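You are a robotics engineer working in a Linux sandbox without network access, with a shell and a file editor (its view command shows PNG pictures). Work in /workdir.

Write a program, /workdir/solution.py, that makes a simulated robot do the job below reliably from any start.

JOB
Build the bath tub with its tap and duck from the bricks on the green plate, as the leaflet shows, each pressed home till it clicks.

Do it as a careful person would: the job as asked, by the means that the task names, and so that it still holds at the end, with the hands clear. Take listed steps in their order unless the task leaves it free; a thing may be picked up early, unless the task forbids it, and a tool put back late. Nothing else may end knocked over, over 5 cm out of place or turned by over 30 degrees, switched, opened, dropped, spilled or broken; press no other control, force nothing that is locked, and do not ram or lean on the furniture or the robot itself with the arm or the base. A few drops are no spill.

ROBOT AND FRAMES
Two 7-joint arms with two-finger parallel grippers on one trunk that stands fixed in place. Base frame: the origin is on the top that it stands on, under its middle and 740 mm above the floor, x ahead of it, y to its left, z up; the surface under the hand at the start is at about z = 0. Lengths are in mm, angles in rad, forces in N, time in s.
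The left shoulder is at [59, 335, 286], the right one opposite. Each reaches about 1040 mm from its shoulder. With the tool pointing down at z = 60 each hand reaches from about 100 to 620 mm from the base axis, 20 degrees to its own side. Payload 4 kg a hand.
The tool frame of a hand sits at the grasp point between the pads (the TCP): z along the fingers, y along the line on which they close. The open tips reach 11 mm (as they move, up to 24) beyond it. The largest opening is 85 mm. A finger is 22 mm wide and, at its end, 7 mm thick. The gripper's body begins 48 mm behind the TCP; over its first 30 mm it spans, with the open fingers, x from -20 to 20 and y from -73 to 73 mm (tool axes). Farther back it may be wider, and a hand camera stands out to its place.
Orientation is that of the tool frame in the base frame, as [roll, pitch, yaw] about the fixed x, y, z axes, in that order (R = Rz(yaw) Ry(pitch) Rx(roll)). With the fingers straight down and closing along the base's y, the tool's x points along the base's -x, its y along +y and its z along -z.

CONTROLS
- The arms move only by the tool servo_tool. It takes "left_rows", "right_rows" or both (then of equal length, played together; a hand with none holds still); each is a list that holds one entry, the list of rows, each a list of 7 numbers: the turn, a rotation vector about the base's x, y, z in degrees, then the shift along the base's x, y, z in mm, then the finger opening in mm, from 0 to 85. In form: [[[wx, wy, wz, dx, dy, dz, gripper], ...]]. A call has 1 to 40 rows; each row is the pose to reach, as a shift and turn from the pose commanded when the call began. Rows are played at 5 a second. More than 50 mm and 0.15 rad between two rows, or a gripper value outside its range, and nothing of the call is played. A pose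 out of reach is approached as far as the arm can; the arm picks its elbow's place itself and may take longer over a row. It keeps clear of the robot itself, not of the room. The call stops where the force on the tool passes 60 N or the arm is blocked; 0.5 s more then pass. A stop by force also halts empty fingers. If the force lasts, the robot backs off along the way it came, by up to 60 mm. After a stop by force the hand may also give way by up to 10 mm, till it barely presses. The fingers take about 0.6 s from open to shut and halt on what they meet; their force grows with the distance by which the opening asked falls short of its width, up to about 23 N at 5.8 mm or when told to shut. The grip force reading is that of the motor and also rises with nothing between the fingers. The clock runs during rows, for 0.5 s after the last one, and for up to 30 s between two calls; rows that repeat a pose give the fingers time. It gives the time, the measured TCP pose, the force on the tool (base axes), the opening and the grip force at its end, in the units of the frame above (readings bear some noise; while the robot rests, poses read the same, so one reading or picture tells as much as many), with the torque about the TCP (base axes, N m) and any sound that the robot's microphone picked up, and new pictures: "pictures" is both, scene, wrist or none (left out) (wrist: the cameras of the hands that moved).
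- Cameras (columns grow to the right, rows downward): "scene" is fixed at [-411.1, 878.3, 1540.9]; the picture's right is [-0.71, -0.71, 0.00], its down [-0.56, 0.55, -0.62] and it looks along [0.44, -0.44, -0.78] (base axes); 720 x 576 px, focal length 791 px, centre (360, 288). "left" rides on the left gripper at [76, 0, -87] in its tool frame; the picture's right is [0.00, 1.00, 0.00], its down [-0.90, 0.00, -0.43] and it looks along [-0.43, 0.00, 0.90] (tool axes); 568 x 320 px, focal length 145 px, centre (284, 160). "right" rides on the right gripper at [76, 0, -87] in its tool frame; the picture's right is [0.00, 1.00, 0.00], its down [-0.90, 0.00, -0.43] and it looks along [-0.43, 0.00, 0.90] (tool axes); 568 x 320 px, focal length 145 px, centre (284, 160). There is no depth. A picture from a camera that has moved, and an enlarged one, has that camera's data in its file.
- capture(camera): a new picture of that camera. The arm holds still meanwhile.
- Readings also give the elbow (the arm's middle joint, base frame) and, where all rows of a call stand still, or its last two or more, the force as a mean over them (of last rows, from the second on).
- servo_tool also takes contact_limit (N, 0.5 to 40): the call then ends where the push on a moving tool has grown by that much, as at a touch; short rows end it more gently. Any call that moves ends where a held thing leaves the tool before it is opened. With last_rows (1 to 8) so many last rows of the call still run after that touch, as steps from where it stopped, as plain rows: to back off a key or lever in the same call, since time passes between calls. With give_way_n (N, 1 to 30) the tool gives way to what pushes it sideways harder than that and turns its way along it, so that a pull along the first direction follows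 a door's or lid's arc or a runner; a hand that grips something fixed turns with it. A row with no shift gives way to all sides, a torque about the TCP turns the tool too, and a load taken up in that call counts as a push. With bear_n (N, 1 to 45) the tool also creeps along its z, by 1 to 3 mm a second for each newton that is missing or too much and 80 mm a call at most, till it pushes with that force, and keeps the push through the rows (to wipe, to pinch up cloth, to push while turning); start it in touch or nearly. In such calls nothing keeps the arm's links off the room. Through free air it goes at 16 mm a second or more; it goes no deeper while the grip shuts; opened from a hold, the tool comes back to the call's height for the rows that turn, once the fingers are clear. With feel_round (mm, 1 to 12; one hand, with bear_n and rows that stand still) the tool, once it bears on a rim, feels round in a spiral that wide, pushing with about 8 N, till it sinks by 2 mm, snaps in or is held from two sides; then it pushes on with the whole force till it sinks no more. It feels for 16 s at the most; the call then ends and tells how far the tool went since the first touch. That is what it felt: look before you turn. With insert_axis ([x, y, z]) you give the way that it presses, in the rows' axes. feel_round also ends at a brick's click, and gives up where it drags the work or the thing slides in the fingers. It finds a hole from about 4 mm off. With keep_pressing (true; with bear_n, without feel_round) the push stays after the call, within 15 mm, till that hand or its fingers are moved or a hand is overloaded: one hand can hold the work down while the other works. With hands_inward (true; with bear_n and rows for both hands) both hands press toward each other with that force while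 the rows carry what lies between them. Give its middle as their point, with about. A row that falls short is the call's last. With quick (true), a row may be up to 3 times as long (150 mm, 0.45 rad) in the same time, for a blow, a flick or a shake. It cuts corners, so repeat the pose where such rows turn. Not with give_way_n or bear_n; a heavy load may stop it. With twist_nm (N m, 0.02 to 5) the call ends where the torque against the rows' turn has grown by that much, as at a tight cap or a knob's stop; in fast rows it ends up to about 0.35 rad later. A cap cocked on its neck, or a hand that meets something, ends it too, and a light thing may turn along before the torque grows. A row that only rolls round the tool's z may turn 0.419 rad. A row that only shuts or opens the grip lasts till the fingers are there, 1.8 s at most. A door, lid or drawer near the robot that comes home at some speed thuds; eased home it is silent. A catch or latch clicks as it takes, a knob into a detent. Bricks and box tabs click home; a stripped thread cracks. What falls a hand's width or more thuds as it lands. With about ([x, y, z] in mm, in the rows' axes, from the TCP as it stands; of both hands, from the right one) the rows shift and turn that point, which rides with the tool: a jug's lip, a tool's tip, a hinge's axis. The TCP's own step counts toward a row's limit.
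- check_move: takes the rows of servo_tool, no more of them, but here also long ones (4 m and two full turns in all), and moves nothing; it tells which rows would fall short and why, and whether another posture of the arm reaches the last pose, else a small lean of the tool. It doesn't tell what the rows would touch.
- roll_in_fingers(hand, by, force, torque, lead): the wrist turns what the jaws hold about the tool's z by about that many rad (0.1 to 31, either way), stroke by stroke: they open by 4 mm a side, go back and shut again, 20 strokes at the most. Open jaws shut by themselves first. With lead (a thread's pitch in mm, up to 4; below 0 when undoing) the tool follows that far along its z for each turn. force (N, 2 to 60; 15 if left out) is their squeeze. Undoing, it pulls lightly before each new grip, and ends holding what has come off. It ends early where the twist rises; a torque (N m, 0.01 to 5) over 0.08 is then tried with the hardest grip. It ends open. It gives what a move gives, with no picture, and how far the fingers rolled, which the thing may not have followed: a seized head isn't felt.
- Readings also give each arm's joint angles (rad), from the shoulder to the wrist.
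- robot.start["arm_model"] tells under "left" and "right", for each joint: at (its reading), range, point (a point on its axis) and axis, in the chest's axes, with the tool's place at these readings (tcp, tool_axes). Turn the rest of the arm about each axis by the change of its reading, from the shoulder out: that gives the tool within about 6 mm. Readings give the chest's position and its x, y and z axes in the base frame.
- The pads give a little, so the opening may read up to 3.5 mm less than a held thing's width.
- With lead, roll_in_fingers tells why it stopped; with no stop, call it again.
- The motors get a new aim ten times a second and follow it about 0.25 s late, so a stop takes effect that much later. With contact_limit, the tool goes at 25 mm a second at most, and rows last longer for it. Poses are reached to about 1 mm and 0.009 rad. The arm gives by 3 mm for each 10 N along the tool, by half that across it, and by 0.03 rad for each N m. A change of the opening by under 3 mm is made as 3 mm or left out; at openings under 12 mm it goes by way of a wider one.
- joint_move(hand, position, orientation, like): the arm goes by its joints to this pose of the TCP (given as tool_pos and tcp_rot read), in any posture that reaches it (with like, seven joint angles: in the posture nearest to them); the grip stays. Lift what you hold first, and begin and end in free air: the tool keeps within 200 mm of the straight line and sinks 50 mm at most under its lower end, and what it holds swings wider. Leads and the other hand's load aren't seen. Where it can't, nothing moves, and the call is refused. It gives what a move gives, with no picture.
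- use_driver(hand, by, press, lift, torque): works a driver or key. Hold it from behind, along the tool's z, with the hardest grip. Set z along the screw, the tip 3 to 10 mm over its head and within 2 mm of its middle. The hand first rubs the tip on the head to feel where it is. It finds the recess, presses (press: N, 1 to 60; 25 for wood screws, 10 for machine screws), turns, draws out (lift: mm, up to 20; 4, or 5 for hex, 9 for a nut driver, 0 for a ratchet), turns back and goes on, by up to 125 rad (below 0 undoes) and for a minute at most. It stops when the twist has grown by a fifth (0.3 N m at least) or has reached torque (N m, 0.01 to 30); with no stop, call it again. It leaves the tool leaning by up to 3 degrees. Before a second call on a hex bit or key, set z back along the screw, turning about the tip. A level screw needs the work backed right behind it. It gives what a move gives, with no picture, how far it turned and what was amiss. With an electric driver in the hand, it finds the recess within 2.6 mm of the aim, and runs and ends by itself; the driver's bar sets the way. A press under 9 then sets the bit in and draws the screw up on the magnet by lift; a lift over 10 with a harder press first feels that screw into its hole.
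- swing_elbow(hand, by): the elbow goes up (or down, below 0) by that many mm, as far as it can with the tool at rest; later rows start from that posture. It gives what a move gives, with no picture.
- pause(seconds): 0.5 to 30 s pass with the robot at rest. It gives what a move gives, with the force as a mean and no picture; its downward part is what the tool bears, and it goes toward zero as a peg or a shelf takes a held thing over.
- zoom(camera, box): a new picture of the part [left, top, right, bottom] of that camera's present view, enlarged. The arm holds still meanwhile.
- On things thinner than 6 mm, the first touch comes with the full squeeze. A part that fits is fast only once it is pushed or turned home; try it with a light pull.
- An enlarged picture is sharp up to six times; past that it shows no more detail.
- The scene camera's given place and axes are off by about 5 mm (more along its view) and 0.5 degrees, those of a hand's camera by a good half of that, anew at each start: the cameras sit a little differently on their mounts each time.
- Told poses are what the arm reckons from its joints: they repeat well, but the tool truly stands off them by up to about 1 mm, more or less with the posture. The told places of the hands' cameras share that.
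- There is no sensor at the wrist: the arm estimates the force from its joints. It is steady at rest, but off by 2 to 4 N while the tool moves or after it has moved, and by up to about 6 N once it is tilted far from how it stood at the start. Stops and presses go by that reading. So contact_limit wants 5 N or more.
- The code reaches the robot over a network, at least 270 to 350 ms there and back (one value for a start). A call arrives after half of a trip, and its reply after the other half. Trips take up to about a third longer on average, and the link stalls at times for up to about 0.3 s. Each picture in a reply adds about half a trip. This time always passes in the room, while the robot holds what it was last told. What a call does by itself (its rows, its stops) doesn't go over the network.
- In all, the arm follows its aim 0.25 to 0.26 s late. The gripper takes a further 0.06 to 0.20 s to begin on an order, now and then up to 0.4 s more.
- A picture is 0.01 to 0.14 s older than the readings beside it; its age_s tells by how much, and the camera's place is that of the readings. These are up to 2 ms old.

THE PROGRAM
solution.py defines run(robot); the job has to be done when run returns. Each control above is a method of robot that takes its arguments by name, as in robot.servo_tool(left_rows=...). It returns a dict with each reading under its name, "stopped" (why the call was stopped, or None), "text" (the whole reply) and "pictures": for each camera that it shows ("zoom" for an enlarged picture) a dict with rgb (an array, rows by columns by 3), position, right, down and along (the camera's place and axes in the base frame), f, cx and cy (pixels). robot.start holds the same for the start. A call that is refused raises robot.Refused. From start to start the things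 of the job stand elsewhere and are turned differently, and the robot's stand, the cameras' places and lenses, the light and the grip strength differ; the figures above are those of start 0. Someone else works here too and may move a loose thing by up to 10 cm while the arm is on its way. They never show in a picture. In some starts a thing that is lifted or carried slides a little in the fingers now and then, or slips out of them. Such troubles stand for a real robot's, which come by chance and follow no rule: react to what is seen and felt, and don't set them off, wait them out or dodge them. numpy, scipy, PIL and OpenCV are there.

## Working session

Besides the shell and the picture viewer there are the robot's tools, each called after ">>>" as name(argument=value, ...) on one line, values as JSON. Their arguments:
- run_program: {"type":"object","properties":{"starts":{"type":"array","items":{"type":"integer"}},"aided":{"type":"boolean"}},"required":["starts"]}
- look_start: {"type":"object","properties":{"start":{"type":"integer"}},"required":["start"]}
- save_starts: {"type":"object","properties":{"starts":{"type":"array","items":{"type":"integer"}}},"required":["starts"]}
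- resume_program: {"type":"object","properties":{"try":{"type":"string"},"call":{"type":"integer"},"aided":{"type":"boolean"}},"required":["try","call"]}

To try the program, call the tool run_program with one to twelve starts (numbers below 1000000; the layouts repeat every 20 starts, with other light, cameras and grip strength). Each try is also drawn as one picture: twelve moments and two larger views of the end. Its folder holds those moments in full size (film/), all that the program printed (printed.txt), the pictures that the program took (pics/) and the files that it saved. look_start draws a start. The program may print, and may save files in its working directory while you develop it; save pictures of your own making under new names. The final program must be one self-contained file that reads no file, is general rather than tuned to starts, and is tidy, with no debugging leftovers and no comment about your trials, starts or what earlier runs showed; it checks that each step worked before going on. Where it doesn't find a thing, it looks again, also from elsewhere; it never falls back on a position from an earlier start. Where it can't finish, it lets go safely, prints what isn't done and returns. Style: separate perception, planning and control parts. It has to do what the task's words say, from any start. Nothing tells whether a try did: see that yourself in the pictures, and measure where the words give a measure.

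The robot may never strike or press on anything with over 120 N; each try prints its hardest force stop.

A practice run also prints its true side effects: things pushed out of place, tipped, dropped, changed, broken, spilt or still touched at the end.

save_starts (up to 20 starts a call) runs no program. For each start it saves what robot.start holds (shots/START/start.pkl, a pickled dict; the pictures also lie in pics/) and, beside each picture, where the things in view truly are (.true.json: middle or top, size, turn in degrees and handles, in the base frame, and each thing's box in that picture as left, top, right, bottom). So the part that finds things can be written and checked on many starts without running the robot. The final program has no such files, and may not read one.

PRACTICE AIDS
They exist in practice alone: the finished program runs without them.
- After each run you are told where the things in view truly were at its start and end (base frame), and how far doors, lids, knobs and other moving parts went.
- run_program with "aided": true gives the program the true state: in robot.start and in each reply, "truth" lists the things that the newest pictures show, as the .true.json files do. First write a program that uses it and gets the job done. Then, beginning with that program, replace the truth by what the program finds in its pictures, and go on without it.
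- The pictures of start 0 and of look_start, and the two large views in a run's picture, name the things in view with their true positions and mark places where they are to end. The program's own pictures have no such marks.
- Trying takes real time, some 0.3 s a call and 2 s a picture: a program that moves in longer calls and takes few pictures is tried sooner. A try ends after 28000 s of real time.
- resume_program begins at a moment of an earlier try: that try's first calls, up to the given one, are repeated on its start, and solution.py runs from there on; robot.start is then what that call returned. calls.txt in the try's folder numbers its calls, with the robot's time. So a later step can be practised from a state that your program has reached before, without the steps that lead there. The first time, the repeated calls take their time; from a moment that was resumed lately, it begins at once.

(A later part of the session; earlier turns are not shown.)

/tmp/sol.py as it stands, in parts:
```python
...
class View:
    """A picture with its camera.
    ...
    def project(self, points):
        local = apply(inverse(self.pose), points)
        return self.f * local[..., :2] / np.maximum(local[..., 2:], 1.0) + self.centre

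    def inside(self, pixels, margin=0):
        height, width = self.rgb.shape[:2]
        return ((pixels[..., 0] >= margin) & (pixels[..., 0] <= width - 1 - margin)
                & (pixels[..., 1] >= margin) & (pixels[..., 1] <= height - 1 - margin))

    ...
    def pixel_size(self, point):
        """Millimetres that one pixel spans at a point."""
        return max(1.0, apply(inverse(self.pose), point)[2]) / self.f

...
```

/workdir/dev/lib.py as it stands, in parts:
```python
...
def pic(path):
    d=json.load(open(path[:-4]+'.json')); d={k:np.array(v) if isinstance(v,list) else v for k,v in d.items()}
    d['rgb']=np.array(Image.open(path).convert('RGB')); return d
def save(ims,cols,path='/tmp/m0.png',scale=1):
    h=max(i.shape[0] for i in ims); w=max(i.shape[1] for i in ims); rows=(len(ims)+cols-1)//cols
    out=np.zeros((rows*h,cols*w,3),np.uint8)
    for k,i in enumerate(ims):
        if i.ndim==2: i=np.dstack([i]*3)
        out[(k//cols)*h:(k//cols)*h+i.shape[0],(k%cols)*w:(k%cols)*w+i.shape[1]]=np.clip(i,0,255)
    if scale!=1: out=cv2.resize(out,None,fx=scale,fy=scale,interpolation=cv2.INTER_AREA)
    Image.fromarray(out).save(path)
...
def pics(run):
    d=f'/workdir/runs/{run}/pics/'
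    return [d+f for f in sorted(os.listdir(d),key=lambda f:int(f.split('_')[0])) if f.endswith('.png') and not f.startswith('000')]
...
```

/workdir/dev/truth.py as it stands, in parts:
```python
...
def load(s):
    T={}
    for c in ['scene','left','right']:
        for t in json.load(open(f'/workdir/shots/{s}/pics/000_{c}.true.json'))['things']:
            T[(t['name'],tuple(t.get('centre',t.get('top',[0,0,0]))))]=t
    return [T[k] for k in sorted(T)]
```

View /workdir/runs/019_start306/film.png

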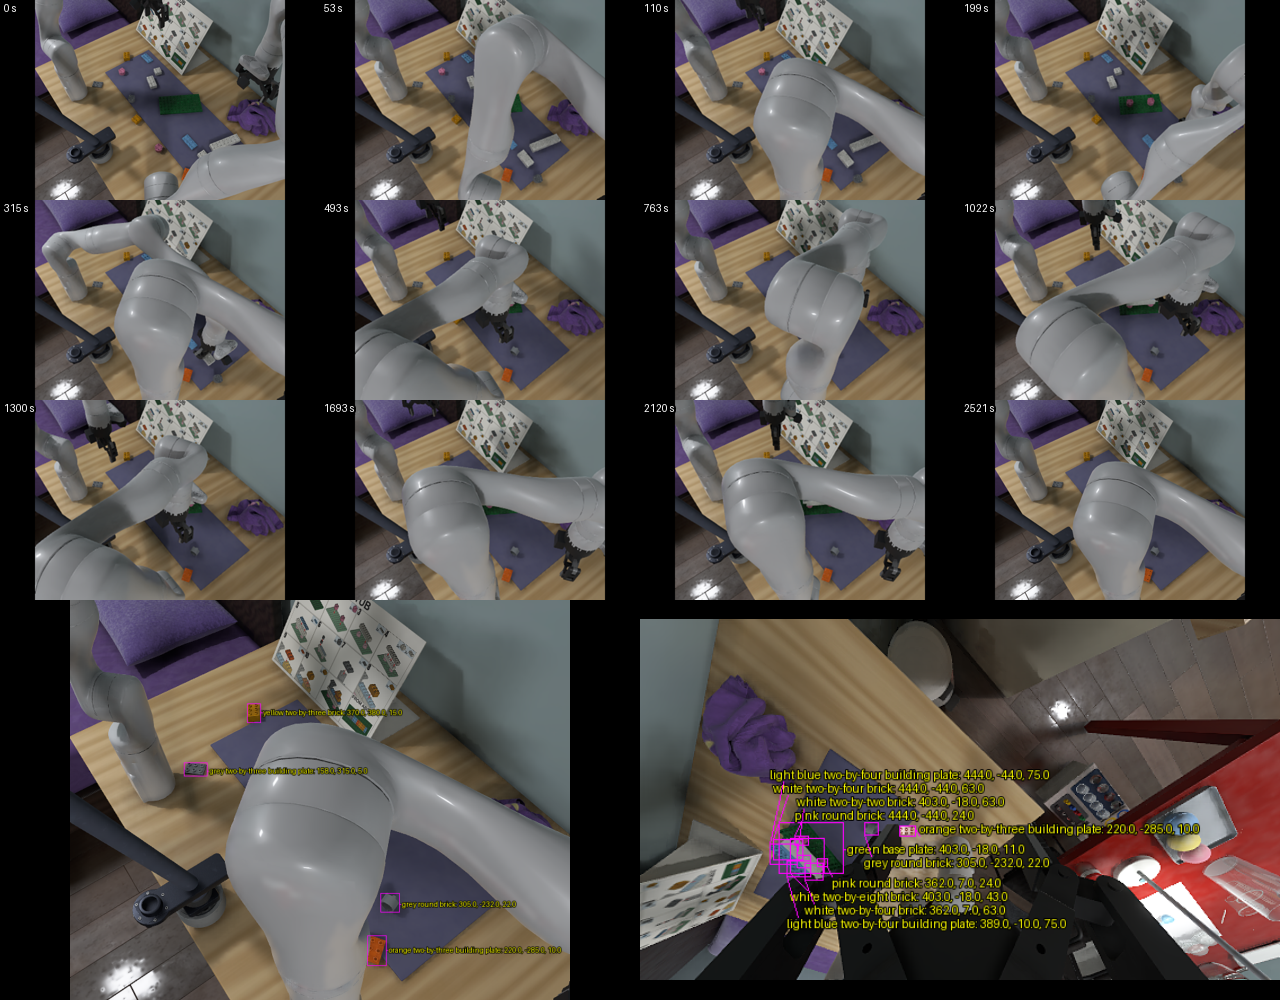

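```bash
cd /workdir; cat dev/src/b_vision.py
```

```text
# ======================================================================================
# Perception
# ======================================================================================

class View:
    """A picture with its camera.

    `mount` corrects the told camera pose, in the camera's own frame. `screens` are boxes
    known to stand in the way, such as the fingers.
    """

    def __init__(self, picture, mount=None, screens=()):
        self.rgb = np.asarray(picture["rgb"])[:, :, :3].astype(np.float32)
        self.f, self.centre = float(picture["f"]), np.array([picture["cx"], picture["cy"]], float) - 0.5
        axes = np.column_stack([picture["right"], picture["down"], picture["along"]])
        self.told = pose_of(picture["position"], Rotation.from_matrix(axes).as_rotvec())
        self.pose = self.told if mount is None else self.told @ mount
        self.screens = list(screens)
        self._edges = None

    def project(self, points):
        local = apply(inverse(self.pose), points)
        return self.f * local[..., :2] / np.maximum(local[..., 2:], 1.0) + self.centre

    def inside(self, pixels, margin=0):
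        height, width = self.rgb.shape[:2]
        return ((pixels[..., 0] >= margin) & (pixels[..., 0] <= width - 1 - margin)
                & (pixels[..., 1] >= margin) & (pixels[..., 1] <= height - 1 - margin))

    def shows(self, points, margin=4):
        return self.inside(self.project(points), margin) & ~hidden(self.pose[:3, 3], points, self.screens)

    def pixel_size(self, point):
        """Millimetres that one pixel spans at a point."""
        return max(1.0, apply(inverse(self.pose), point)[2]) / self.f

    def rectify(self, image, plane, low, high, cell):
        """The image as it lies on the x-y plane of a pose, from corner `low` to `high`."""
        size = np.ceil((np.asarray(high) - low) / cell).astype(int) + 1
        to_camera = (inverse(self.pose) @ plane)[:3, [0, 1, 3]]
        lens = np.array([[self.f, 0, self.centre[0]], [0, self.f, self.centre[1]], [0, 0, 1]])
        grid = np.array([[cell, 0, low[0]], [0, cell, low[1]], [0, 0, 1]])
        return cv2.warpPerspective(image, lens @ to_camera @ grid, tuple(size),
                                   flags=cv2.INTER_LINEAR | cv2.WARP_INVERSE_MAP, borderMode=cv2.BORDER_REPLICATE)

    @property
    def edges(self):
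        """Gradients (x, y) of the brightness and of each colour, relative to the local level, and their noise."""
        if self._edges is None:
            layers = np.dstack([self.rgb.mean(axis=2), self.rgb]) + np.float32([10, 20, 20, 20])
            smooth, level = cv2.GaussianBlur(layers, (0, 0), 0.9), cv2.GaussianBlur(layers, (0, 0), 9)
            across = cv2.Sobel(smooth, cv2.CV_32F, 1, 0, ksize=3, scale=0.125) / level
            down = cv2.Sobel(smooth, cv2.CV_32F, 0, 1, ksize=3, scale=0.125) / level
            noise = np.percentile(np.hypot(across[::3, ::3, 0], down[::3, ::3, 0]), 35)
            self._edges = across, down, max(float(noise), 0.002)
        return self._edges


def sample(image, pixels):
    pixels = pixels.astype(np.float32)
    return cv2.remap(image, pixels[..., 0], pixels[..., 1], cv2.INTER_LINEAR, borderMode=cv2.BORDER_REPLICATE)


def stud_map(view, plane, low, high, cell=0.5):
    """How much each spot of a plane looks like a stud's top: a bright ring round a dark hole."""
    bright = np.log(view.rgb.mean(axis=2) + 10)
    middle = apply(plane, [*((np.asarray(low) + high) / 2), 0])
    bright = cv2.GaussianBlur(bright, (0, 0), max(0.5, 0.3 / view.pixel_size(middle)))
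    flat = view.rectify(bright, plane, low, high, cell)
    slope = [cv2.Sobel(flat, cv2.CV_32F, *order, ksize=3, scale=0.125 / cell) for order in ((1, 0), (0, 1))]
    strength = slope[0] ** 2 + slope[1] ** 2
    scale = np.sqrt(strength + 0.3 * cv2.GaussianBlur(strength, (0, 0), 3 / cell) + 0.012 ** 2)
    reach = int(6.5 / cell)
    y, x = np.mgrid[-reach:reach + 1, -reach:reach + 1] * cell
    radius = np.maximum(np.hypot(x, y), 1e-6)
    hole, rim = (np.exp(-0.5 * ((radius - r) / 0.35) ** 2) for r in (HOLE_R, STUD_R + 0.1))
    ring = 0.65 * hole / hole.sum() - 0.35 * rim / rim.sum()
    return sum(cv2.filter2D(part / scale, -1, (ring * axis / radius).astype(np.float32))
               for part, axis in zip(slope, (x, y)))


HOLE, RIM, OUTLINE = range(3)


@lru_cache(maxsize=None)
def edge_samples(kind):
    """Points on a piece's edges, as rows of: point, tangent, outward, facing, sort of edge."""
    rows = []
    up = (0, 0, 1)
    count = 8 if kind is BASE else 16
    for stud, angle in itertools.product(kind.studs, np.arange(count) * 2 * math.pi / count):
        out, along = np.array([math.cos(angle), math.sin(angle), 0]), (-math.sin(angle), math.cos(angle), 0)
        rows += [[*(stud + radius * out), *along, *out, *up, sort] for radius, sort in ((HOLE_R, HOLE), (STUD_R, RIM))]
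    border = []
    if kind.round:
        for angle in np.arange(40) * math.pi / 20:
            out = np.array([math.cos(angle), math.sin(angle), 0])
            border.append((kind.half[0] * out, out))
    else:
        for axis, sign in itertools.product((0, 1), (1, -1)):
            out, along = sign * np.eye(3)[axis], np.eye(3)[1 - axis]
            reach = kind.half[1 - axis] - 2
            border += [(kind.half[axis] * out + s * along, out) for s in np.linspace(-reach, reach, int(reach / 1.6))]
    for point, out in border:
        along = np.cross(up, out)
        rows.append([*point[:2], kind.height, *along, *out, *up, OUTLINE])
        rows.append([*point, *along, *out, *out, OUTLINE])
    return np.array(rows)


def crosses(start, ends, low, high):
    """Which of the sight lines from `start` to `ends` pass through a box."""
    way = ends - start
    way = np.where(np.abs(way) < 1e-9, 1e-9, way)
    near, far = (np.asarray(low) - start) / way, (np.asarray(high) - start) / way
    enter, leave = np.minimum(near, far).max(axis=1), np.maximum(near, far).min(axis=1)
    return (enter < leave) & (enter < 1) & (leave > 0)


def box_of(kind, pose, margin=0.0):
    """A piece with its studs as (pose, low corner, high corner)."""
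    half = kind.half + margin
    return pose, np.array([*-half, -margin]), np.array([*half, kind.height + STUD_H + margin])


def hidden(eye, points, boxes):
    result = np.zeros(len(points), bool)
    for pose, low, high in boxes:
        back = inverse(pose)
        result |= crosses(apply(back, eye), apply(back, points), low, high)
    return result


def visible_edges(view, parts, pose):
    """The edge samples of joined parts [(kind, pose in the whole)] that a view shows, in the whole's frame."""
    eye = apply(inverse(pose), view.pose[:3, 3])
    found = []
    for index, (kind, place) in enumerate(parts):
        rows = edge_samples(kind).copy()
        sight = apply(inverse(place), eye) - rows[:, :3]
        keep = np.einsum("ij,ij->i", rows[:, 9:12], sight) > 0.25 * np.linalg.norm(sight, axis=1)
        upper = (rows[:, 12] == OUTLINE) & (rows[:, 2] > 0)
        for height in (0, STUD_H):
            spot = rows[upper, :2] + sight[upper, :2] * height / np.maximum(sight[upper, 2:], 1.0)
            keep[upper] &= np.linalg.norm(spot[:, None] - kind.studs[:, :2], axis=2).min(axis=1) > STUD_R + 1.0
        rows = rows[keep]
        rows[:, :3] = apply(place, rows[:, :3])
        for first in (3, 6):
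            rows[:, first:first + 3] = rows[:, first:first + 3] @ place[:3, :3].T
        others = [(at, np.array([*-other.half - 0.5, 0.3]), np.array([*other.half + 0.5, other.height + 0.3]))
                  for k, (other, at) in enumerate(parts) if k != index]
        found.append(rows[~hidden(eye, rows[:, :3], others)])
    rows = np.vstack(found)
    return rows[view.shows(apply(pose, rows[:, :3]))]


def match_edges(view, rows, pose, reach):
    """Seeks each sample's edge across it. Gives its distance (mm), strength, and its change with the pose."""
    points = apply(pose, rows[:, :3])
    pixels = view.project(points)
    tangent = view.project(points + 0.1 * rows[:, 3:6] @ pose[:3, :3].T) - pixels
    outward = (view.project(points + 0.1 * rows[:, 6:9] @ pose[:3, :3].T) - pixels) / 0.1
    normal = tangent[:, ::-1] * [1, -1] / np.maximum(np.linalg.norm(tangent, axis=1, keepdims=True), 1e-9)
    normal *= np.sign(np.einsum("ij,ij->i", normal, outward))[:, None]
    local = apply(inverse(view.pose), points)
    size = np.maximum(local[:, 2], 1.0) / view.f
    steps = np.linspace(-reach, reach, 17)
    line = pixels[:, None] + normal[:, None] * (steps[None, :, None] / size[:, None, None])
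    across, down, noise = view.edges
    across, down = sample(across, line), sample(down, line)
    slope = across * normal[:, None, :1] + down * normal[:, None, 1:]
    askew = np.abs(across * normal[:, None, 1:] - down * normal[:, None, :1])
    sort = rows[:, 12:13]
    strength = np.where(sort == HOLE, slope[..., 0] - 0.5 * askew[..., 0],
                        np.where(sort == RIM, -slope[..., 0] - 0.5 * askew[..., 0],
                                 (np.abs(slope) - 0.5 * askew)[..., 1:].max(axis=2)))
    left, middle, right = strength[:, :-2], strength[:, 1:-1], strength[:, 2:]
    peaks = np.where((middle > left) & (middle >= right), middle, 0) * np.exp(-(steps[1:-1] / reach) ** 2)
    at = np.arange(len(rows)), peaks.argmax(axis=1)
    bend = np.minimum(left[at] - 2 * middle[at] + right[at], -1e-9)
    distance = steps[1:-1][at[1]] + np.clip(0.5 * (left[at] - right[at]) / bend, -0.5, 0.5) * (steps[1] - steps[0])
    found = np.where(peaks[at] > 0, middle[at], 0)
    across_ray = np.column_stack([normal, -np.einsum("ij,ij->i", normal, local[:, :2]) * size ** -1 / view.f])
    push = across_ray @ (inverse(view.pose) @ pose)[:3, :3]
    widen = np.eye(3)[rows[:, 12].astype(int)] * np.einsum("ij,ij->i", push, rows[:, 6:9])[:, None]
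    change = np.hstack([push, np.cross(rows[:, :3], push), widen])
    return distance, found ** 2 / (found ** 2 + (4 * noise) ** 2), change


@dataclass
class Fit:
    pose: np.ndarray
    studs: float        # share of the visible stud edges that the picture bears out
    outline: float      # the same for the outlines
    samples: int

    @property
    def score(self):
        return (self.studs + self.outline) / 2

    @property
    def good(self):
        return self.studs > 0.38 and self.outline > 0.25


def fit_edges(views, parts, pose, prior=None, reaches=(1.5, 1.0, 0.8, 0.6, 0.6, 0.6)):
    """Moves joined parts until their edges lie on those of the views.

    `prior` is (pose, six sigmas): what is known of the shift and turn from that pose, in its axes.
    The three sorts of edge may each lie a little wide or narrow, as light and blur have it.
    """
    reference, sigmas = prior or (pose, (20, 20, 20, 0.3, 0.3, 0.3))
    coarseness = max(1.0, views[0].pixel_size(pose[:3, 3]) / 0.5)
    stiffness = np.diag(1 / np.array([*sigmas, *[0.05 * coarseness ** 3] * 3]) ** 2)
    widen = np.zeros(3)
    for round_, reach in enumerate(np.maximum(reaches, 0.6 * coarseness)):
        if round_ % 3 == 0:
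            samples = [visible_edges(view, parts, pose) for view in views]
            if sum(map(len, samples)) < 30:
                return Fit(pose, 0.0, 0.0, 0)
        matches = [match_edges(view, rows, pose, reach) for view, rows in zip(views, samples) if len(rows)]
        distance, clear, change = (np.concatenate(part) for part in zip(*matches))
        off = inverse(reference) @ pose
        drift = np.array([*off[:3, 3], *rotvec_of(off), 0, 0, 0])
        step = np.array([0, 0, 0, 0, 0, 0, *widen])
        for _ in range(4):
            weight = clear / (1 + ((distance - change @ step) / (0.3 * reach)) ** 2) ** 2 / 0.2 ** 2
            step = np.linalg.solve((change.T * weight) @ change + stiffness,
                                   (change.T * weight) @ distance - stiffness @ drift)
        pose, widen = pose @ pose_of(step[:3], step[3:6]), step[6:]
    borne = clear * np.exp(-0.5 * ((distance - change @ step) / (0.25 * coarseness)) ** 2)
    on_outline = np.vstack(samples)[:, 12] == OUTLINE
    return Fit(pose, float(borne[~on_outline].sum() / max(1, (~on_outline).sum())),
               float(borne[on_outline].sum() / max(1, on_outline.sum())), len(borne))


def find_studs(views, plane, low, high, cell=0.5):
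    """Likely stud tops on a plane, in views from one place: their x and y on it, and how clear they are."""
    found = []
    for view in views:
        grid = np.array([[x, y, 0] for x in np.linspace(low[0], high[0], 41) for y in np.linspace(low[1], high[1], 41)])
        covered = grid[view.inside(view.project(apply(plane, grid))), :2]
        if not len(covered):
            continue
        slack = (np.asarray(high) - low) / 40
        first, last = np.maximum(covered.min(axis=0) - slack, low), np.minimum(covered.max(axis=0) + slack, high)
        response = stud_map(view, plane, first, last, cell)
        peaks = (response >= cv2.dilate(response, np.ones((int(9 / cell) | 1,) * 2))) & (response > 0.3)
        row, col = (index + 1 for index in np.nonzero(peaks[1:-1, 1:-1]))
        spots = np.column_stack([col, row]).astype(float)
        for axis, (down, across) in enumerate(((0, 1), (1, 0))):
            before, after = response[row - down, col - across], response[row + down, col + across]
            spots[:, axis] += 0.5 * (before - after) / np.minimum(before - 2 * response[row, col] + after, -1e-6)
        spots = spots * cell + first
        seen = view.shows(apply(plane, np.column_stack([spots, np.zeros(len(spots))])), margin=6)
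        found += list(np.column_stack([spots, response[row, col]])[seen])
    found = np.array(sorted(found, key=lambda stud: -stud[2])).reshape(-1, 3)
    twice = [second for _, second in KDTree(found[:, :2]).query_pairs(4.0)]
    found = np.delete(found, twice, axis=0)
    return found[:, :2], found[:, 2]


def stud_lattices(spots, clarity):
    """Groups studs into grids. Gives for each a map from (column, row) to the stud's index."""
    free = np.ones(len(spots), bool)
    groups = []
    for seed in np.argsort(-clarity):
        if not free[seed] or clarity[seed] < 0.45:
            continue
        offset = spots - spots[seed]
        length = np.linalg.norm(offset, axis=1)
        near = np.nonzero(free & (np.abs(length / PITCH - 1) < 0.3))[0]
        best, best_value = None, 1.7
        for a, b in itertools.permutations(near, 2):
            area = offset[a, 0] * offset[b, 1] - offset[a, 1] * offset[b, 0]
            if area < 0.93 * length[a] * length[b] or abs(length[a] / length[b] - 1) > 0.33:
                continue
            miss = np.linalg.norm(offset - offset[a] - offset[b], axis=1)
            c = miss.argmin()
            value = clarity[[seed, a, b, c]].sum() - 0.15 * miss[c]
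            if miss[c] < 1.5 and free[c] and value > best_value:
                best, best_value = {(0, 0): seed, (1, 0): a, (0, 1): b, (1, 1): c}, value
        if best:
            grow_lattice(best, spots, clarity, free)
            free[list(best.values())] = False
            groups.append(best)
    return groups


def grow_lattice(cells, spots, clarity, free):
    """Adds the studs that continue a grid, each foretold from the known studs nearest to it."""
    tried = set(cells)
    while True:
        border = {(i + di, j + dj) for i, j in cells for di, dj in ((1, 0), (-1, 0), (0, 1), (0, -1))} - tried
        if not border:
            return
        tried |= border
        known = np.array([[i, j, 1.0] for i, j in cells])
        places = spots[list(cells.values())]
        for cell in border:
            weight = 1 / (1 + np.linalg.norm(known[:, :2] - cell, axis=1, keepdims=True) ** 2)
            guess = np.array([*cell, 1]) @ np.linalg.lstsq(known * weight, places * weight, rcond=None)[0]
            miss = np.linalg.norm(spots - guess, axis=1)
            index = miss.argmin()
            if miss[index] < 1.4 and free[index] and clarity[index] > 0.4:
                cells[cell] = index


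def lattice_windows(cells, kind):
    """The ways in which a kind's studs can cover a grid, as (points on the piece, stud indices)."""
    grid, index = np.array(list(cells)), np.array(list(cells.values()))
    size = np.array([kind.cols, kind.rows])
    ways = []
    for turned in ([grid] if kind.cols == kind.rows else [grid, grid[:, ::-1] * [1, -1]]):
        for corner in itertools.product(*(range(low - n + 1, high + 1)
                                          for low, high, n in zip(turned.min(axis=0), turned.max(axis=0), size))):
            within = np.all((turned >= corner) & (turned < corner + size), axis=1)
            if within.sum() >= max(4, len(grid) - 1 - len(grid) // 12):
                flat = (turned[within] - corner - (size - 1) / 2) * PITCH
                ways.append((np.column_stack([flat, np.full(len(flat), kind.height + STUD_H)]), index[within]))
    return ways


def pose_from_studs(view, model, seen, ground, sigmas, tilt=(0, 0)):
    """The pose that puts model points on the sight lines to `seen`, about upright on the plane `ground`."""
    eye, local = apply(inverse(ground), view.pose[:3, 3]), apply(inverse(ground), seen)
    flat = eye + (local - eye) * ((model[0, 2] - eye[2]) / (local[:, 2:] - eye[2]))
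    a, b = (points[:, 0] + 1j * points[:, 1] for points in (model, flat))
    yaw = np.angle(np.vdot(a - a.mean(), b - b.mean()))
    middle = b.mean() - a.mean() * np.exp(1j * yaw)
    guess = ground @ pose_of((middle.real, middle.imag, 0), (0, 0, yaw)) @ pose_of(rotvec=(*tilt, 0))
    pixels, size = view.project(seen), view.pixel_size(guess[:3, 3])

    def misfit(step):
        moved = apply(guess @ pose_of(step[:3], step[3:]), model)
        return np.concatenate([(view.project(moved) - pixels).ravel() * size / 0.15, step / sigmas])

    step = least_squares(misfit, np.zeros(6), loss="soft_l1", max_nfev=20).x
    return guess @ pose_of(step[:3], step[3:])


HUES = {"orange": (0, 30), "yellow": (24, 60), "green": (100, 175), "blue": (185, 235), "pink": (305, 358)}


def colours_at(views, points):
    """The colour names that fit the surroundings of some points. Glare is left out where it can be."""
    round_about = np.array([[x, y, 0] for x in range(-5, 6, 2) for y in range(-5, 6, 2)])
    points = (points[:, None] + round_about).reshape(-1, 3)
    colours = np.vstack([sample(view.rgb, view.project(points)[:, None])[view.inside(view.project(points)), 0]
                         for view in views])
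    vivid = np.ptp(colours, axis=1) / (colours.max(axis=1) + 25)
    colour = colours[vivid >= np.percentile(vivid, 65)].mean(axis=0)
    hue, saturation, _ = cv2.cvtColor(colour[None, None].astype(np.float32) / 255, cv2.COLOR_RGB2HSV)[0, 0]
    warm = hue < 70
    names = {name for name, (low, high) in HUES.items() if low <= hue <= high and saturation > (0.45 if warm else 0.22)}
    if saturation < (0.42 if warm else 0.3):
        names |= {"white", "grey"}
    return names


def identify(views, ground, low, high, kinds=KINDS, rise=4.0):
    """The upright pieces that stand within about `rise` of the plane `ground`, between two corners on it."""
    plane = ground @ pose_of((0, 0, np.mean([kind.height for kind in kinds]) + STUD_H))
    spots, clarity = find_studs(views, plane, low, high)
    tops = apply(plane, np.column_stack([spots, np.zeros(len(spots))]))
    sigmas = np.array([20, 20, rise, 0.15, 0.15, 0.3])
    pieces = []
    for cells in stud_lattices(spots, clarity):
        names = colours_at(views, tops[list(cells.values())])
        middle = tops[list(cells.values())].mean(axis=0)
        near = [view for view in views if view.inside(view.project(middle), -70 / view.pixel_size(middle))]
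        trials = [(kind, model, tops[index]) for kind in kinds if kind.colour in names
                  and len(cells) > kind.cols for model, index in lattice_windows(cells, kind)]
        best = None
        for tilts in ([(0, 0)], [(0.25, 0), (-0.25, 0), (0, 0.25), (0, -0.25)]):
            for (kind, model, seen), tilt in itertools.product(trials, tilts):
                pose = pose_from_studs(near[0], model, seen, ground, sigmas, tilt)
                fit = fit_edges(near, [(kind, np.eye(4))], pose, (pose, sigmas))
                if fit.good and (best is None or fit.score > best.score):
                    best = Piece(kind, fit.pose, fit.score)
            if best and best.score > 0.62:
                break
        if best:
            pieces.append(best)
    return pieces


def fit_work(views, built, pose, reach=2.0):
    """The base plate with what is built on it, fitted from a pose that is nearly right."""
    prior = pose, (10, 10, 5, 0.05, 0.05, 0.1)
    return fit_edges(views, work_parts(built), pose, prior, (reach, (reach + 1) / 2, 1.0, 0.7, 0.6, 0.6))


def better_stud_offset(views, built, fit, margin):
    """A pose one stud away from a fit of the work that the views bear out better by `margin`, or None."""
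    def worth(pose):
        return fit_edges(views, work_parts(built), pose, (pose, (0.05,) * 3 + (0.001,) * 3), (0.6,)).score

    best = max((fit.pose @ pose_of((i * PITCH, j * PITCH, 0)) for i, j in ((1, 0), (-1, 0), (0, 1), (0, -1))), key=worth)
    return best if worth(best) > worth(fit.pose) + margin else None


def find_work(views, built, low, high):
    """Seeks the base plate, with what is built on it, anywhere between two corners on the table."""
    ground = pose_of((0, 0, 4))
    plane = ground @ pose_of((0, 0, BASE.height + STUD_H))
    spots, clarity = find_studs(views, plane, low, high)
    tops = apply(plane, np.column_stack([spots, np.zeros(len(spots))]))
    green = [cells for cells in stud_lattices(spots, clarity)
             if len(cells) >= 6 and "green" in colours_at(views, tops[list(cells.values())])]
    if not green:
        return None
    sigmas, nearest = np.array([20, 20, 4, 0.05, 0.05, 0.3]), KDTree(views[0].project(tops))
    guesses = [pose_from_studs(views[0], model, tops[index], ground, sigmas)
               for model, index in lattice_windows(max(green, key=len), BASE)]

    def studs_met(pose):
        miss = nearest.query(views[0].project(apply(pose, BASE.studs)))[0] * views[0].pixel_size(pose[:3, 3])
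        return np.sum(miss < 2.0)

    fits = [fit_work(views, built, pose @ turn_z(turn))
            for pose in sorted(guesses, key=studs_met)[-4:] for turn in BASE.turns[:2 if built else 1]]
    fit = max((fit for fit in fits if fit.good), key=lambda fit: fit.score, default=None)
    for _ in range(BASE.cols if fit else 0):
        if (pose := better_stud_offset(views, built, fit, 0.02)) is None:
            break
        fit = fit_work(views, built, pose, 1.0)
    return fit


def track_work(views, built, last):
    """The pose of the work if it lies within a few millimetres of where it was, else None.

    Near views show too little of it to find it anywhere else.
    """
    fits = []
    for x, y in itertools.product((0, 3.5, -3.5), repeat=2):
        fits.append(fit_work(views, built, last @ pose_of((x, y, 0)), 2.5))
        if fits[-1].studs > 0.6:
            break
    fit = fit_work(views, built, max(fits, key=lambda one: one.studs).pose, 1.0)
    return fit.pose if fit.studs > 0.5 and fit.outline > 0.35 and better_stud_offset(views, built, fit, 0.04) is None else None


def track_piece(views, kind, guess):
    """A piece that is expected near the pose `guess`, or None."""
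    parts, sigmas = [(kind, np.eye(4))], (5, 2, 5, 0.05, 0.15, 0.1)
    reaches = 2.5, 1.5, 1.0, 0.8, 0.6, 0.6
    fit = fit_edges(views, parts, guess, (guess, sigmas), reaches)
    if fit.studs < 0.55 or fit.outline < 0.3:
        found = identify(views, guess, -kind.half - 30, kind.half + 30, [kind], rise=8.0)
        poses = [pose for piece in found if within(pose := nearest_turn(kind, piece.pose, guess), guess, 30, 0.9)]
        poses += [guess @ pose_of((x, 0, z)) for x in (0, -4, 4) for z in (4, 8, -4, -8)]
        fit = max([fit, *(fit_edges(views, parts, pose, None, reaches) for pose in poses)], key=lambda one: one.studs + one.score)
    if fit.studs < 0.38 or fit.score < 0.36:
        return None
    if tilt_of(inverse(guess) @ fit.pose) < 0.02:
        sigmas = (5, 2, 5, 0.0015, 0.0015, 0.1)
    return Piece(kind, fit_edges(views, parts, fit.pose, (guess, sigmas), (0.6,) * 3).pose, fit.score)


def shown_whole(views, piece):
    """Whether the views show a piece's top with its surroundings, so that it can't be part of a longer one."""
    x, y = piece.kind.half + [8, -4]
    points = apply(piece.pose, [[i * x, j * y, piece.kind.height + STUD_H + 2] for i in (-1, 1) for j in (-1, 1)])
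    return np.any([view.shows(points, 2) for view in views], axis=0).all()


def solve_mount(sights, height):
    """A hand camera's true seat, from sights (told camera pose, base plate in the camera's frame).

    The plate lies level at a known height. Gives the seat, the plate's pose, and the largest misfit.
    """
    first = sights[0][0] @ sights[0][1]

    def poses(x):
        return pose_of(x[:3], x[3:6]), pose_of((x[6], x[7], height), (0, 0, x[8]))

    def misfit(x):
        mount, plate = poses(x)
        offs = [inverse(plate) @ told @ mount @ seen for told, seen in sights]
        return np.concatenate([*(off[:3, 3] for off in offs), *(130 * rotvec_of(off) for off in offs), x[:3] / 12, 40 * x[3:6]])

    result = least_squares(misfit, [0, 0, 0, 0, 0, 0, *first[:2, 3], yaw_of(first)], x_scale="jac")
    return *poses(result.x), np.abs(result.fun).max()


AREA_LOW, AREA_HIGH, CELL = np.array([-100.0, -800.0]), np.array([800.0, 800.0]), 2.0


def cells_of(points):
    return (np.asarray(points)[..., :2] - AREA_LOW) / CELL


def region(points, grow):
    """The rows and columns of the table's grid that lie within the hull of some points, grown by `grow`."""
    ring = grow * np.array([[math.cos(a), math.sin(a)] for a in np.arange(8) * math.pi / 4])
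    hull = cv2.convexHull(np.round(cells_of(np.asarray(points)[:, None, :2] + ring).reshape(-1, 2) * 8).astype(np.int32))
    return np.nonzero(cv2.fillConvexPoly(table_grid().astype(np.uint8), hull, 1, shift=3))


def fill(grid, points, value, grow=0.0):
    """Raises a region of the table's grid to `value`."""
    cells = region(points, grow)
    grid[cells] = np.maximum(grid[cells], value)


def table_grid():
    return np.zeros(tuple(np.ceil((AREA_HIGH - AREA_LOW) / CELL).astype(int)[::-1] + 1), np.float32)


def table_layers(views, height, covers):
    """Masks of the table, seen from above: where views show the board, bare wood, or anything at all."""
    rows, cols = np.indices(table_grid().shape)
    points = np.column_stack([cols.ravel() * CELL + AREA_LOW[0], rows.ravel() * CELL + AREA_LOW[1], np.full(cols.size, height)])
    board, wood, seen = table_grid(), table_grid(), table_grid()
    for view in views:
        flat = view.rectify(cv2.GaussianBlur(view.rgb, (0, 0), 0.6), pose_of((0, 0, height)), AREA_LOW, AREA_HIGH, CELL)
        red, green, blue = cv2.split(flat)
        covered = table_grid()
        eye = view.pose[:3, 3]
        for corners in covers:
            fill(covered, eye + (corners - eye) * ((height - eye[2]) / (corners[:, 2:] - eye[2])), 1, grow=5)
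        clear = view.shows(points, 1).reshape(rows.shape) & (covered == 0)
        weight = clear / (1 + (np.linalg.norm(points - eye, axis=1).reshape(rows.shape) / eye[2]) ** 6)
        board += weight * np.clip((blue - 0.5 * (red + green)) / (red + green + blue + 20) * 12 + 0.5, 0, 1)
        wood += weight * ((red > green) & (green > blue) & (blue < 0.8 * red) & (blue > 0.25 * red))
        seen += weight
    return board / np.maximum(seen, 1e-9), wood / np.maximum(seen, 1e-9), seen > 0


def find_board(board, seen, near):
    """The corners of the play board that lies round the point `near`, or None."""
    count, labels = cv2.connectedComponents(cv2.morphologyEx((board > 0.5).astype(np.uint8), cv2.MORPH_OPEN, np.ones((5, 5))))
    about = table_grid()
    fill(about, [near], 1, grow=220)
    shares = np.bincount(labels[about > 0], minlength=count)
    shares[0] = 0
    if shares.max() * CELL ** 2 < 10000:
        return None
    mask = (labels == shares.argmax()).astype(np.uint8)
    centre, size, angle = cv2.minAreaRect(cv2.findNonZero(mask))
    outside = cv2.dilate((seen & (mask == 0)).astype(np.uint8), np.ones((3, 3)))
    border = cv2.findNonZero(mask & outside)[:, 0] - np.array(centre)

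    def gaps(shape):
        local = apply(turn_z(-shape[0]), np.column_stack([border, np.zeros(len(border))]))[:, :2] - shape[1:3]
        return (np.abs(local) - shape[3:]).max(axis=1)

    shape = least_squares(gaps, [math.radians(angle), 0, 0, size[0] / 2, size[1] / 2], loss="cauchy", f_scale=0.7).x
    corners = [[*(shape[1:3] + (shape[3:] + 1.4) * sign), 0] for sign in ((1, 1), (1, -1), (-1, -1), (-1, 1))]
    return (apply(turn_z(shape[0]), corners)[:, :2] + centre) * CELL + AREA_LOW


def backdrop_heights(wood, seen, start):
    """A bound on the height of what stands on the table beyond x = `start`, such as the leaflet."""
    first = int(cells_of([start, 0])[0])
    strange = cv2.morphologyEx((seen & (wood < 0.4)).astype(np.uint8), cv2.MORPH_OPEN, np.ones((7, 7)))
    strange[:, :first] = 0
    strange = cv2.dilate(strange, np.ones((21, 3)))
    depth = np.cumsum(np.maximum.accumulate(strange, axis=1), axis=1) * CELL
    return np.minimum(np.where(depth > 0, 10 + 2 * depth, 0), 275).astype(np.float32)
```

```bash
cd /workdir; cat dev/lib.py; awk -F'[][ ]' '$2>=268 && $2<=300' runs/019_start306/log.txt | cut -c1-220 | head -50; grep -h -B4 "slipped" runs/019_start30[12]/log.txt | cut -c1-200
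```

```text
import sys,glob,json,re,os
sys.path.insert(0,'/workdir/dev')
import numpy as np, cv2
from PIL import Image
src=''.join(open(f).read() for f in sorted(glob.glob('/workdir/dev/src/*.py')))
exec(compile(src,'/tmp/joined.py','exec'),globals()); open('/tmp/joined.py','w').write(src)
def pic(path):
    d=json.load(open(path[:-4]+'.json')); d={k:np.array(v) if isinstance(v,list) else v for k,v in d.items()}
    d['rgb']=np.array(Image.open(path).convert('RGB')); return d
def save(ims,cols,path='/tmp/m0.png',scale=1):
    h=max(i.shape[0] for i in ims); w=max(i.shape[1] for i in ims); rows=(len(ims)+cols-1)//cols
    out=np.zeros((rows*h,cols*w,3),np.uint8)
    for k,i in enumerate(ims):
        if i.ndim==2: i=np.dstack([i]*3)
        out[(k//cols)*h:(k//cols)*h+i.shape[0],(k%cols)*w:(k%cols)*w+i.shape[1]]=np.clip(i,0,255)
    if scale!=1: out=cv2.resize(out,None,fx=scale,fy=scale,interpolation=cv2.INTER_AREA)
    Image.fromarray(out).save(path)
def stitch(ps):
    x0=[-p['cx'] for p in ps]; y0=[-p['cy'] for p in ps]; X=min(x0); Y=min(y0)
    out=np.zeros((int(round(max(y0)-Y))+320,int(round(max(x0)-X))+568,3),np.uint8)
    for p,x,y in zip(ps,x0,y0): out[int(round(y-Y)):int(round(y-Y))+320,int(round(x-X)):int(round(x-X))+568]=p['rgb']
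    return dict(ps[0],rgb=out,cx=-X,cy=-Y)
def pics(run):
    d=f'/workdir/runs/{run}/pics/'
    return [d+f for f in sorted(os.listdir(d),key=lambda f:int(f.split('_')[0])) if f.endswith('.png') and not f.startswith('000')]
def draw(view,parts,pose,scale=2):
    im=cv2.resize(view.rgb,None,fx=scale,fy=scale,interpolation=cv2.INTER_CUBIC).clip(0,255).astype(np.uint8)
    rows=visible_edges(view,parts,pose)
    for p in (view.project(apply(pose,rows[:,:3]))+.5)*scale-.5: cv2.circle(im,tuple(np.round(p*8).astype(int)),8,(0,255,0),-1,cv2.LINE_AA,3)
    return im
def mounts(run):
    out=[]
    for l in open(f'/workdir/runs/{run}/log.txt'):
        m=re.search(r'MOUNT (\[.*?\]) r(\[.*?\])',l)
        if m: out.append(pose_of(eval(m.group(1)),np.radians(eval(m.group(2)))))
    return dict(r=out[0],l=out[1])
def tool_at(run,call):
    last=None
    for l in open(f'/workdir/runs/{run}/log.txt'):
        m=re.match(r'\[(\d+) .*?\]   \. ([lr]) .*? -> (\[.*?\]) yaw(\S+) .* o(\S+) ',l)
        if m and int(m.group(1))<=call: last=m
    return last.group(2),float(last.group(5))
CAM=np.eye(4); CAM[:3,:3]=np.array([[0,1,0],[-0.9,0,-0.43],[-0.43,0,0.9]]).T; CAM[:3,:3]=Rotation.from_matrix(CAM[:3,:3]).as_matrix(); CAM[:3,3]=[76,0,-87]
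def views_at(run,call,ordinals):
    side,op=tool_at(run,call); P=pics(run); vs=[]
    for i in ordinals:
        p=pic(P[i-1]); tool=View(p).told@inverse(CAM)
        vs.append(View(p,mounts(run)[side],[(tool,lo-1.5,hi+1.5) for lo,hi in hand_boxes(op)[:-1]]))
    return vs,tool
def show(p): return f"{np.round(p[:3,3],2).tolist()} r{np.round(np.degrees(rotvec_of(p)),1).tolist()}"
[268 453s p106]   . l 29r [-193.2, 603.5, 182.6] -> [250.6, 560.2, 329.1] yaw49.0 t0.4 F[ 0.  -1.1  0.7] o46.1 g0.0   [-0.6, -0.0, 0.3, 1.8, 0.0, 1.4, 0.0]
[269 456s p106]   . r 14r [55.2, 181.5, -244.5] -> [304.9, -378.6, 85.7] yaw-21.5 t14.4 F[-0.2 -0.4  1.8] o46.4 g0.0   [-0.7, 0.4, -0.3, 2.3, -0.2, 0.6, 0.2]
[271 456s p108]   piece [-0.38, -0.12, -2.34] r[-1.16, 0.47, 0.18] 0.93/0.75 n172
[271 456s p108] plan right grey round brick at [301.8, -364.3, 3.6] yaw-113.4 t15.7 s0.84 direct=True open46 tool [304.0, -372.5, 33.7] yaw-21.3 t15.7
[271 456s p108] pick
[272 460s p108]   . r 3r [0.8, -0.2, -28.9] -> [305.7, -379.2, 56.3] yaw-21.4 t15.6 F[-1.2 -1.3  1.2] o46.4 g0.0   
[273 462s p108]   . r 6r [-1.7, 6.7, -22.6] -> [304.4, -372.3, 33.6] yaw-21.4 t15.7 F[-0.9  0.3  1.4] o46.4 g0.1   
[274 464s p108]   . r 2r [0.0, 0.0, 0.0] -> [304.3, -372.1, 33.5] yaw-21.3 t15.8 F[-1.  -0.2  2.3] o31.7 g43.6   
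[275 465s p108]   . r 5r [1.4, -6.7, 23.3] -> [305.6, -379.1, 57.3] yaw-21.4 t15.4 F[-1.2 -0.2  0.1] o31.7 g43.9   
[275 465s p108] place
[276 468s p108]   . r 22r [44.3, 395.2, 74.5] -> [372.6, -318.2, 79.9] yaw-23.7 t11.9 F[-3.  -0.9 -0.6] o0.0 g34.8 stopped in row 7 (right hand): the held thing left the tool; the commanded pose is now the measured one  
[276 468s p108] SETBACK in place : the grey round brick slipped out of the fingers
[276 468s p108] take_stock
[277 471s p108]   . r 13r [-83.6, 48.2, 264.1] -> [288.6, -269.2, 344.1] yaw0.1 t0.3 F[-1.1 -2.2  1. ] o84.8 g0.0   [-0.1, -0.2, -0.3, 1.9, -0.1, 1.4, -0.2]
[278 475s p108]   . l 14r [38.4, -290.2, 14.9] -> [289.1, 269.5, 344.3] yaw-0.0 t0.2 F[-1.5  0.2  1.3] o84.8 g0.2   [-0.1, -0.2, -0.3, 1.9, -0.1, 1.4, -0.2]
[292 475s p122] SURVEY work [405.6, -19.8, 6.1] yaw-32.6 t0.1 board [[497.0, 361.0], [497.0, -362.0], [227.0, -362.0], [226.0, 361.0]] missing ['grey round brick']
[292 475s p122]      - grey round brick [243.0, 136.6, 6.0] yaw134.2 t0.0 0.75
[292 475s p122]      - orange 2x3 plate [221.5, -286.0, 5.6] yaw-147.6 t12.2 0.75
[292 475s p122]      - yellow 2x2 brick [201.9, 35.0, 0.0] yaw-168.5 t0.0 0.76
[292 475s p122]      - grey 2x3 plate [159.2, 314.9, -0.0] yaw135.8 t0.0 0.80
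[292 475s p122]      - yellow 2x3 brick [370.5, 379.2, 4.0] yaw58.4 t7.1 0.82
[293 493s p122]   . r 9r [-88.6, 69.2, -54.1] -> [200.4, -200.8, 290.1] yaw0.1 t0.3 F[-1.9 -0.6  1.2] o84.8 g0.1   
[294 496s p122]   . l 9r [-89.1, -69.5, -54.3] -> [200.3, 200.9, 290.1] yaw-0.0 t0.2 F[ 0.4 -0.8  1.3] o84.8 g0.0   
[79 145s p48]   . l 2r [0.0, 0.0, 0.0] -> [290.9, 527.7, 30.4] yaw3.7 t0.5 F[ 0.1 -1.6  0.9] o31.4 g42.6   
[80 147s p48]   . l 4r [0.3, 0.0, 23.9] -> [291.7, 527.7, 54.3] yaw3.2 t0.2 F[-1.1  0.  -0.7] o31.4 g42.6   
[80 147s p48] place
[81 149s p48]   . l 22r [70.3, -421.7, 13.5] -> [353.7, 456.6, 77.6] yaw0.3 t0.3 F[ 0.1 -0.1 -0.5] o0.0 g34.7 stopped in row 7 (left hand): the held thing left the tool; the commanded pose is now the 
[81 149s p48] SETBACK in place : the pink round brick slipped out of the fingers
--
[62 122s p34]   . l 2r [0.0, 0.0, 0.0] -> [411.4, 425.4, 29.9] yaw23.6 t0.1 F[-0.8  0.2  1.4] o31.6 g36.7   
[63 123s p34]   . l 5r [-0.0, -0.1, 24.4] -> [411.9, 425.0, 54.5] yaw23.6 t0.1 F[-0.8  1.2 -0.5] o31.6 g36.7   
[63 123s p34] place
[64 125s p34]   . l 19r [-54.4, -371.6, 13.3] -> [435.3, 324.6, 77.2] yaw12.8 t0.2 F[-0.6  0.4  0. ] o0.0 g29.9 stopped in row 7 (left hand): the held thing left the tool; the commanded pose is now th
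[64 125s p34] SETBACK in place : the pink round brick slipped out of the fingers
```

```bash
cd /workdir; cat > /tmp/a.py <<'E'
exec(open('/workdir/dev/lib.py').read())
P=pics('019_start306'); print(len(P))
ims=[]
for i in range(108,165):
    p=pic(P[i]); v=View(p); px=v.project(np.array([305,-232,22.]))
    if p['f']>300 and v.inside(px,40):
        x,y=px.astype(int); c=v.rgb[max(0,y-50):y+50,max(0,x-50):x+50]; ims.append(cv2.resize(c,None,fx=3,fy=3,interpolation=cv2.INTER_CUBIC)); print(i,P[i][-20:],v.pose[:3,3],v.pixel_size(np.array([305,-232,22.])))
save(ims,4)
E
python /tmp/a.py; cat shots/0/pics/000_right.true.json | head -c 900
```

```text
1020
117 06/pics/329_zoom.png [ 365.  -269.   430.9] 0.6812004014145415
146 06/pics/364_zoom.png [ 347.3 -459.4  387.2] 0.7205147067698923
{"time_s": 0.0, "things": [{"name": "green base plate", "centre": [343.0, 77.0, 11.0], "size": [192.0, 96.0, 11.0], "yaw": 111.0, "tilt": 0, "foot_top_z": [6.0, 17.0], "box": [349, 58, 429, 124]}, {"name": "pink round brick", "centre": [352.0, 457.0, 12.0], "size": [32.0, 32.0, 23.0], "yaw": -102.0, "tilt": 0, "foot_top_z": [0.0, 23.0], "box": [516, 91, 543, 104]}, {"name": "pink round brick", "centre": [281.0, -112.0, 18.0], "size": [32.0, 32.0, 23.0], "yaw": 137.0, "tilt": 0, "foot_top_z": [6.0, 29.0], "box": [313, 56, 329, 73]}, {"name": "white two-by-eight brick", "centre": [415.0, -252.0, 18.0], "size": [128.0, 32.0, 23.0], "yaw": 127.0, "tilt": 0, "foot_top_z": [6.0, 29.0], "box": [245, 102, 287, 139]}, {"name": "white two-by-four brick", "centre": [319.0, 245.0, 18.0], "size": [64.0, 32.0, 23.0], "yaw": 92.0, "tilt": 0, "foot_top_z": [6.0, 29.0], "box": [440, 75, 479, 91]}, {"name
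```

View /tmp/m0.png

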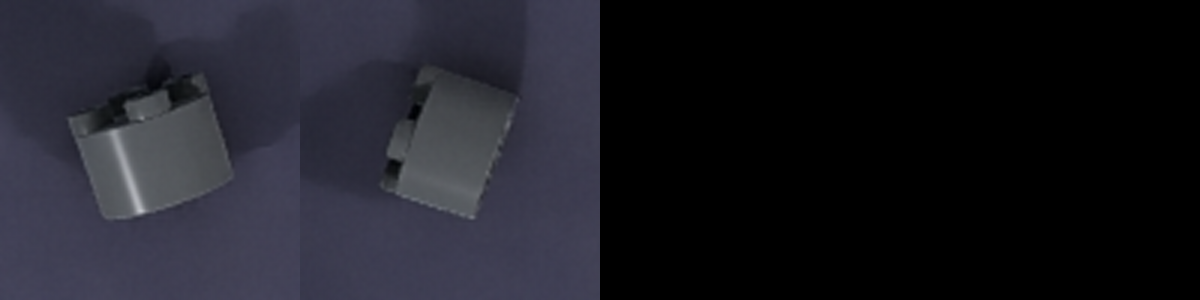

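```bash
cd /workdir
cp -r dev/src dev/src_v3
python - <<'E'
import pickle,numpy as np
np.set_printoptions(precision=2,suppress=True)
s=pickle.load(open('/workdir/shots/0/start.pkl','rb'))
m=s['arm_model']['left']
for k in m: print(k,np.array(m[k]).round(2).tolist())
E
grep -h -B3 "slipped" runs/01[4-9]_start*/log.txt | grep "left the tool" | cut -c1-150; awk -F'[][ ]' '$2>=420 && $2<=432' runs/019_start306/log.txt | cut -c1-200 | grep -v "  \. "; awk -F'[][ ]' '$2>=945 && $2<=953' runs/019_start306/log.txt | cut -c1-200 | grep -v "  \. "
```

```text
at [-0.12, 0.27, -0.6, 1.75, 0.17, 1.17, 2.61]
range [[-3.05, 3.05], [-2.2, 2.2], [-3.05, 3.05], [0.03, 2.53], [-3.05, 3.05], [-2.04, 2.04], [-3.05, 3.05]]
point [[60.0, 330.0, -128.3], [59.4, 335.3, 0.0], [115.1, 348.4, 202.6], [168.9, 349.4, 406.1], [331.7, 246.5, 326.1], [415.7, 197.0, 285.0], [415.4, 196.9, 117.5]]
axis [[0.0, 0.0, -1.0], [-0.12, 0.99, 0.0], [0.27, 0.03, 0.96], [0.44, 0.88, -0.15], [0.79, -0.47, -0.39], [0.51, 0.86, -0.0], [-0.0, 0.0, -1.0]]
[106 196s p58]   . l 9r [0.8, 0.5, -34.5] -> [283.9, 75.3, 62.8] yaw-75.8 t0.4 F[0.8 3.3 1. ] o0.0 g19.3 stopped in row 7 (left hand): the held thing 
[261 416s p124]   . l 14r [4.1, -234.3, 65.5] -> [337.5, 99.8, 120.0] yaw-32.9 t0.3 F[0.6 0.1 0.1] o0.0 g16.3 stopped in row 10 (left hand): the held 
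[616 952s p296]   . l 14r [65.1, -224.1, 102.4] -> [409.3, 133.1, 116.4] yaw-1.2 t0.2 F[ 0.8  1.3 -1.1] o0.0 g12.2 stopped in row 7 (left hand): the h
[320 519s p132]   . l 19r [-82.1, -372.2, 65.4] -> [482.7, 317.8, 74.1] yaw35.3 t5.1 F[-0.9  1.2  0.6] o0.0 g24.9 stopped in row 9 (left hand): the he
[647 1045s p302]   . l 21r [76.5, -395.2, 112.7] -> [482.7, 195.7, 94.6] yaw-24.3 t1.5 F[-0.6  1.  -0.5] o0.0 g25.1 stopped in row 15 (left hand): the
[350 554s p152]   . l 16r [42.6, 299.8, 71.3] -> [364.1, -129.0, 77.6] yaw-94.0 t0.3 F[-1.  -1.9 -0.1] o0.0 g27.8 stopped in row 8 (left hand): the he
[81 149s p48]   . l 22r [70.3, -421.7, 13.5] -> [353.7, 456.6, 77.6] yaw0.3 t0.3 F[ 0.1 -0.1 -0.5] o0.0 g34.7 stopped in row 7 (left hand): the held t
[64 125s p34]   . l 19r [-54.4, -371.6, 13.3] -> [435.3, 324.6, 77.2] yaw12.8 t0.2 F[-0.6  0.4  0. ] o0.0 g29.9 stopped in row 7 (left hand): the held
[276 468s p108]   . r 22r [44.3, 395.2, 74.5] -> [372.6, -318.2, 79.9] yaw-23.7 t11.9 F[-3.  -0.9 -0.6] o0.0 g34.8 stopped in row 7 (right hand): the 
[427 723s p228] SURVEY work [404.2, -20.2, 6.0] yaw-32.5 t0.1 board [[226.0, 361.0], [497.0, 361.0], [496.0, -362.0], [225.0, -362.0]] missing ['grey round brick']
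[427 723s p228]      - grey 2x3 plate [354.3, 24.9, 87.4] yaw58.7 t3.5 0.38
[427 723s p228]      - orange 2x3 plate [220.5, -286.6, 5.6] yaw-147.7 t10.9 0.80
[427 723s p228]      - yellow 2x2 brick [201.4, 35.1, 0.0] yaw-169.1 t0.0 0.81
[427 723s p228]      - grey 2x3 plate [159.8, 314.7, 0.0] yaw-44.2 t0.0 0.82
[427 723s p228]      - yellow 2x3 brick [370.6, 379.3, 4.0] yaw58.2 t7.8 0.83
[427 723s p228] ===== 9 grey round brick
[427 723s p228] approach
[427 723s p228] plan right grey 2x3 plate at [354.3, 24.9, 87.4] yaw58.7 t3.5 s0.38 direct=False open46 tool [358.3, 30.2, 112.3] yaw58.7 t3.5
[431 767s p230]   piece [-2.89, -0.36, -3.94] r[-1.62, 2.25, -1.08] 0.63/0.19 n254
[431 767s p230] SETBACK in approach : the grey 2x3 plate is not where it was
[431 767s p230] take_stock
[948 1728s p680] SURVEY work [404.3, -21.0, 6.1] yaw-32.5 t0.1 board [[497.0, 361.0], [496.0, -363.0], [225.0, -362.0], [226.0, 361.0]] missing []
[948 1728s p680]      - grey round brick [351.3, 25.6, 85.1] yaw-33.6 t6.9 0.43
[948 1728s p680]      - yellow 2x2 brick [201.4, 35.3, 0.0] yaw101.1 t0.0 0.81
[948 1728s p680]      - orange 2x3 plate [221.0, -286.3, 5.6] yaw-147.8 t10.7 0.82
[948 1728s p680]      - yellow 2x3 brick [370.8, 379.1, 4.0] yaw-121.8 t7.3 0.84
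[948 1728s p680]      - grey 2x3 plate [159.6, 314.6, 0.0] yaw-43.8 t0.0 0.85
[950 1771s p680] secure; clicks 0
[952 1771s p682]   work [403.2, -18.5, 6.0] yaw-32.4 t0.2 moved [-2.24, 1.51, -0.06] r[0.19, 0.06, 0.12] 0.90/0.73 n858
[952 1771s p682]   piece [-0.07, -0.11, -19.14] r[0.01, -0.01, -0.03] 0.92/0.60 n192
[952 1771s p682] SETBACK in secure : the grey round brick is not where it was put
[952 1771s p682] take_stockTraceback (most recent call last):
  File "<stdin>", line 5, in <module>
numpy._core._exceptions._UFuncOutputCastingError: Cannot cast ufunc 'multiply' output from dtype('float64') to dtype('bool') with casting rule 'same_kind'
```

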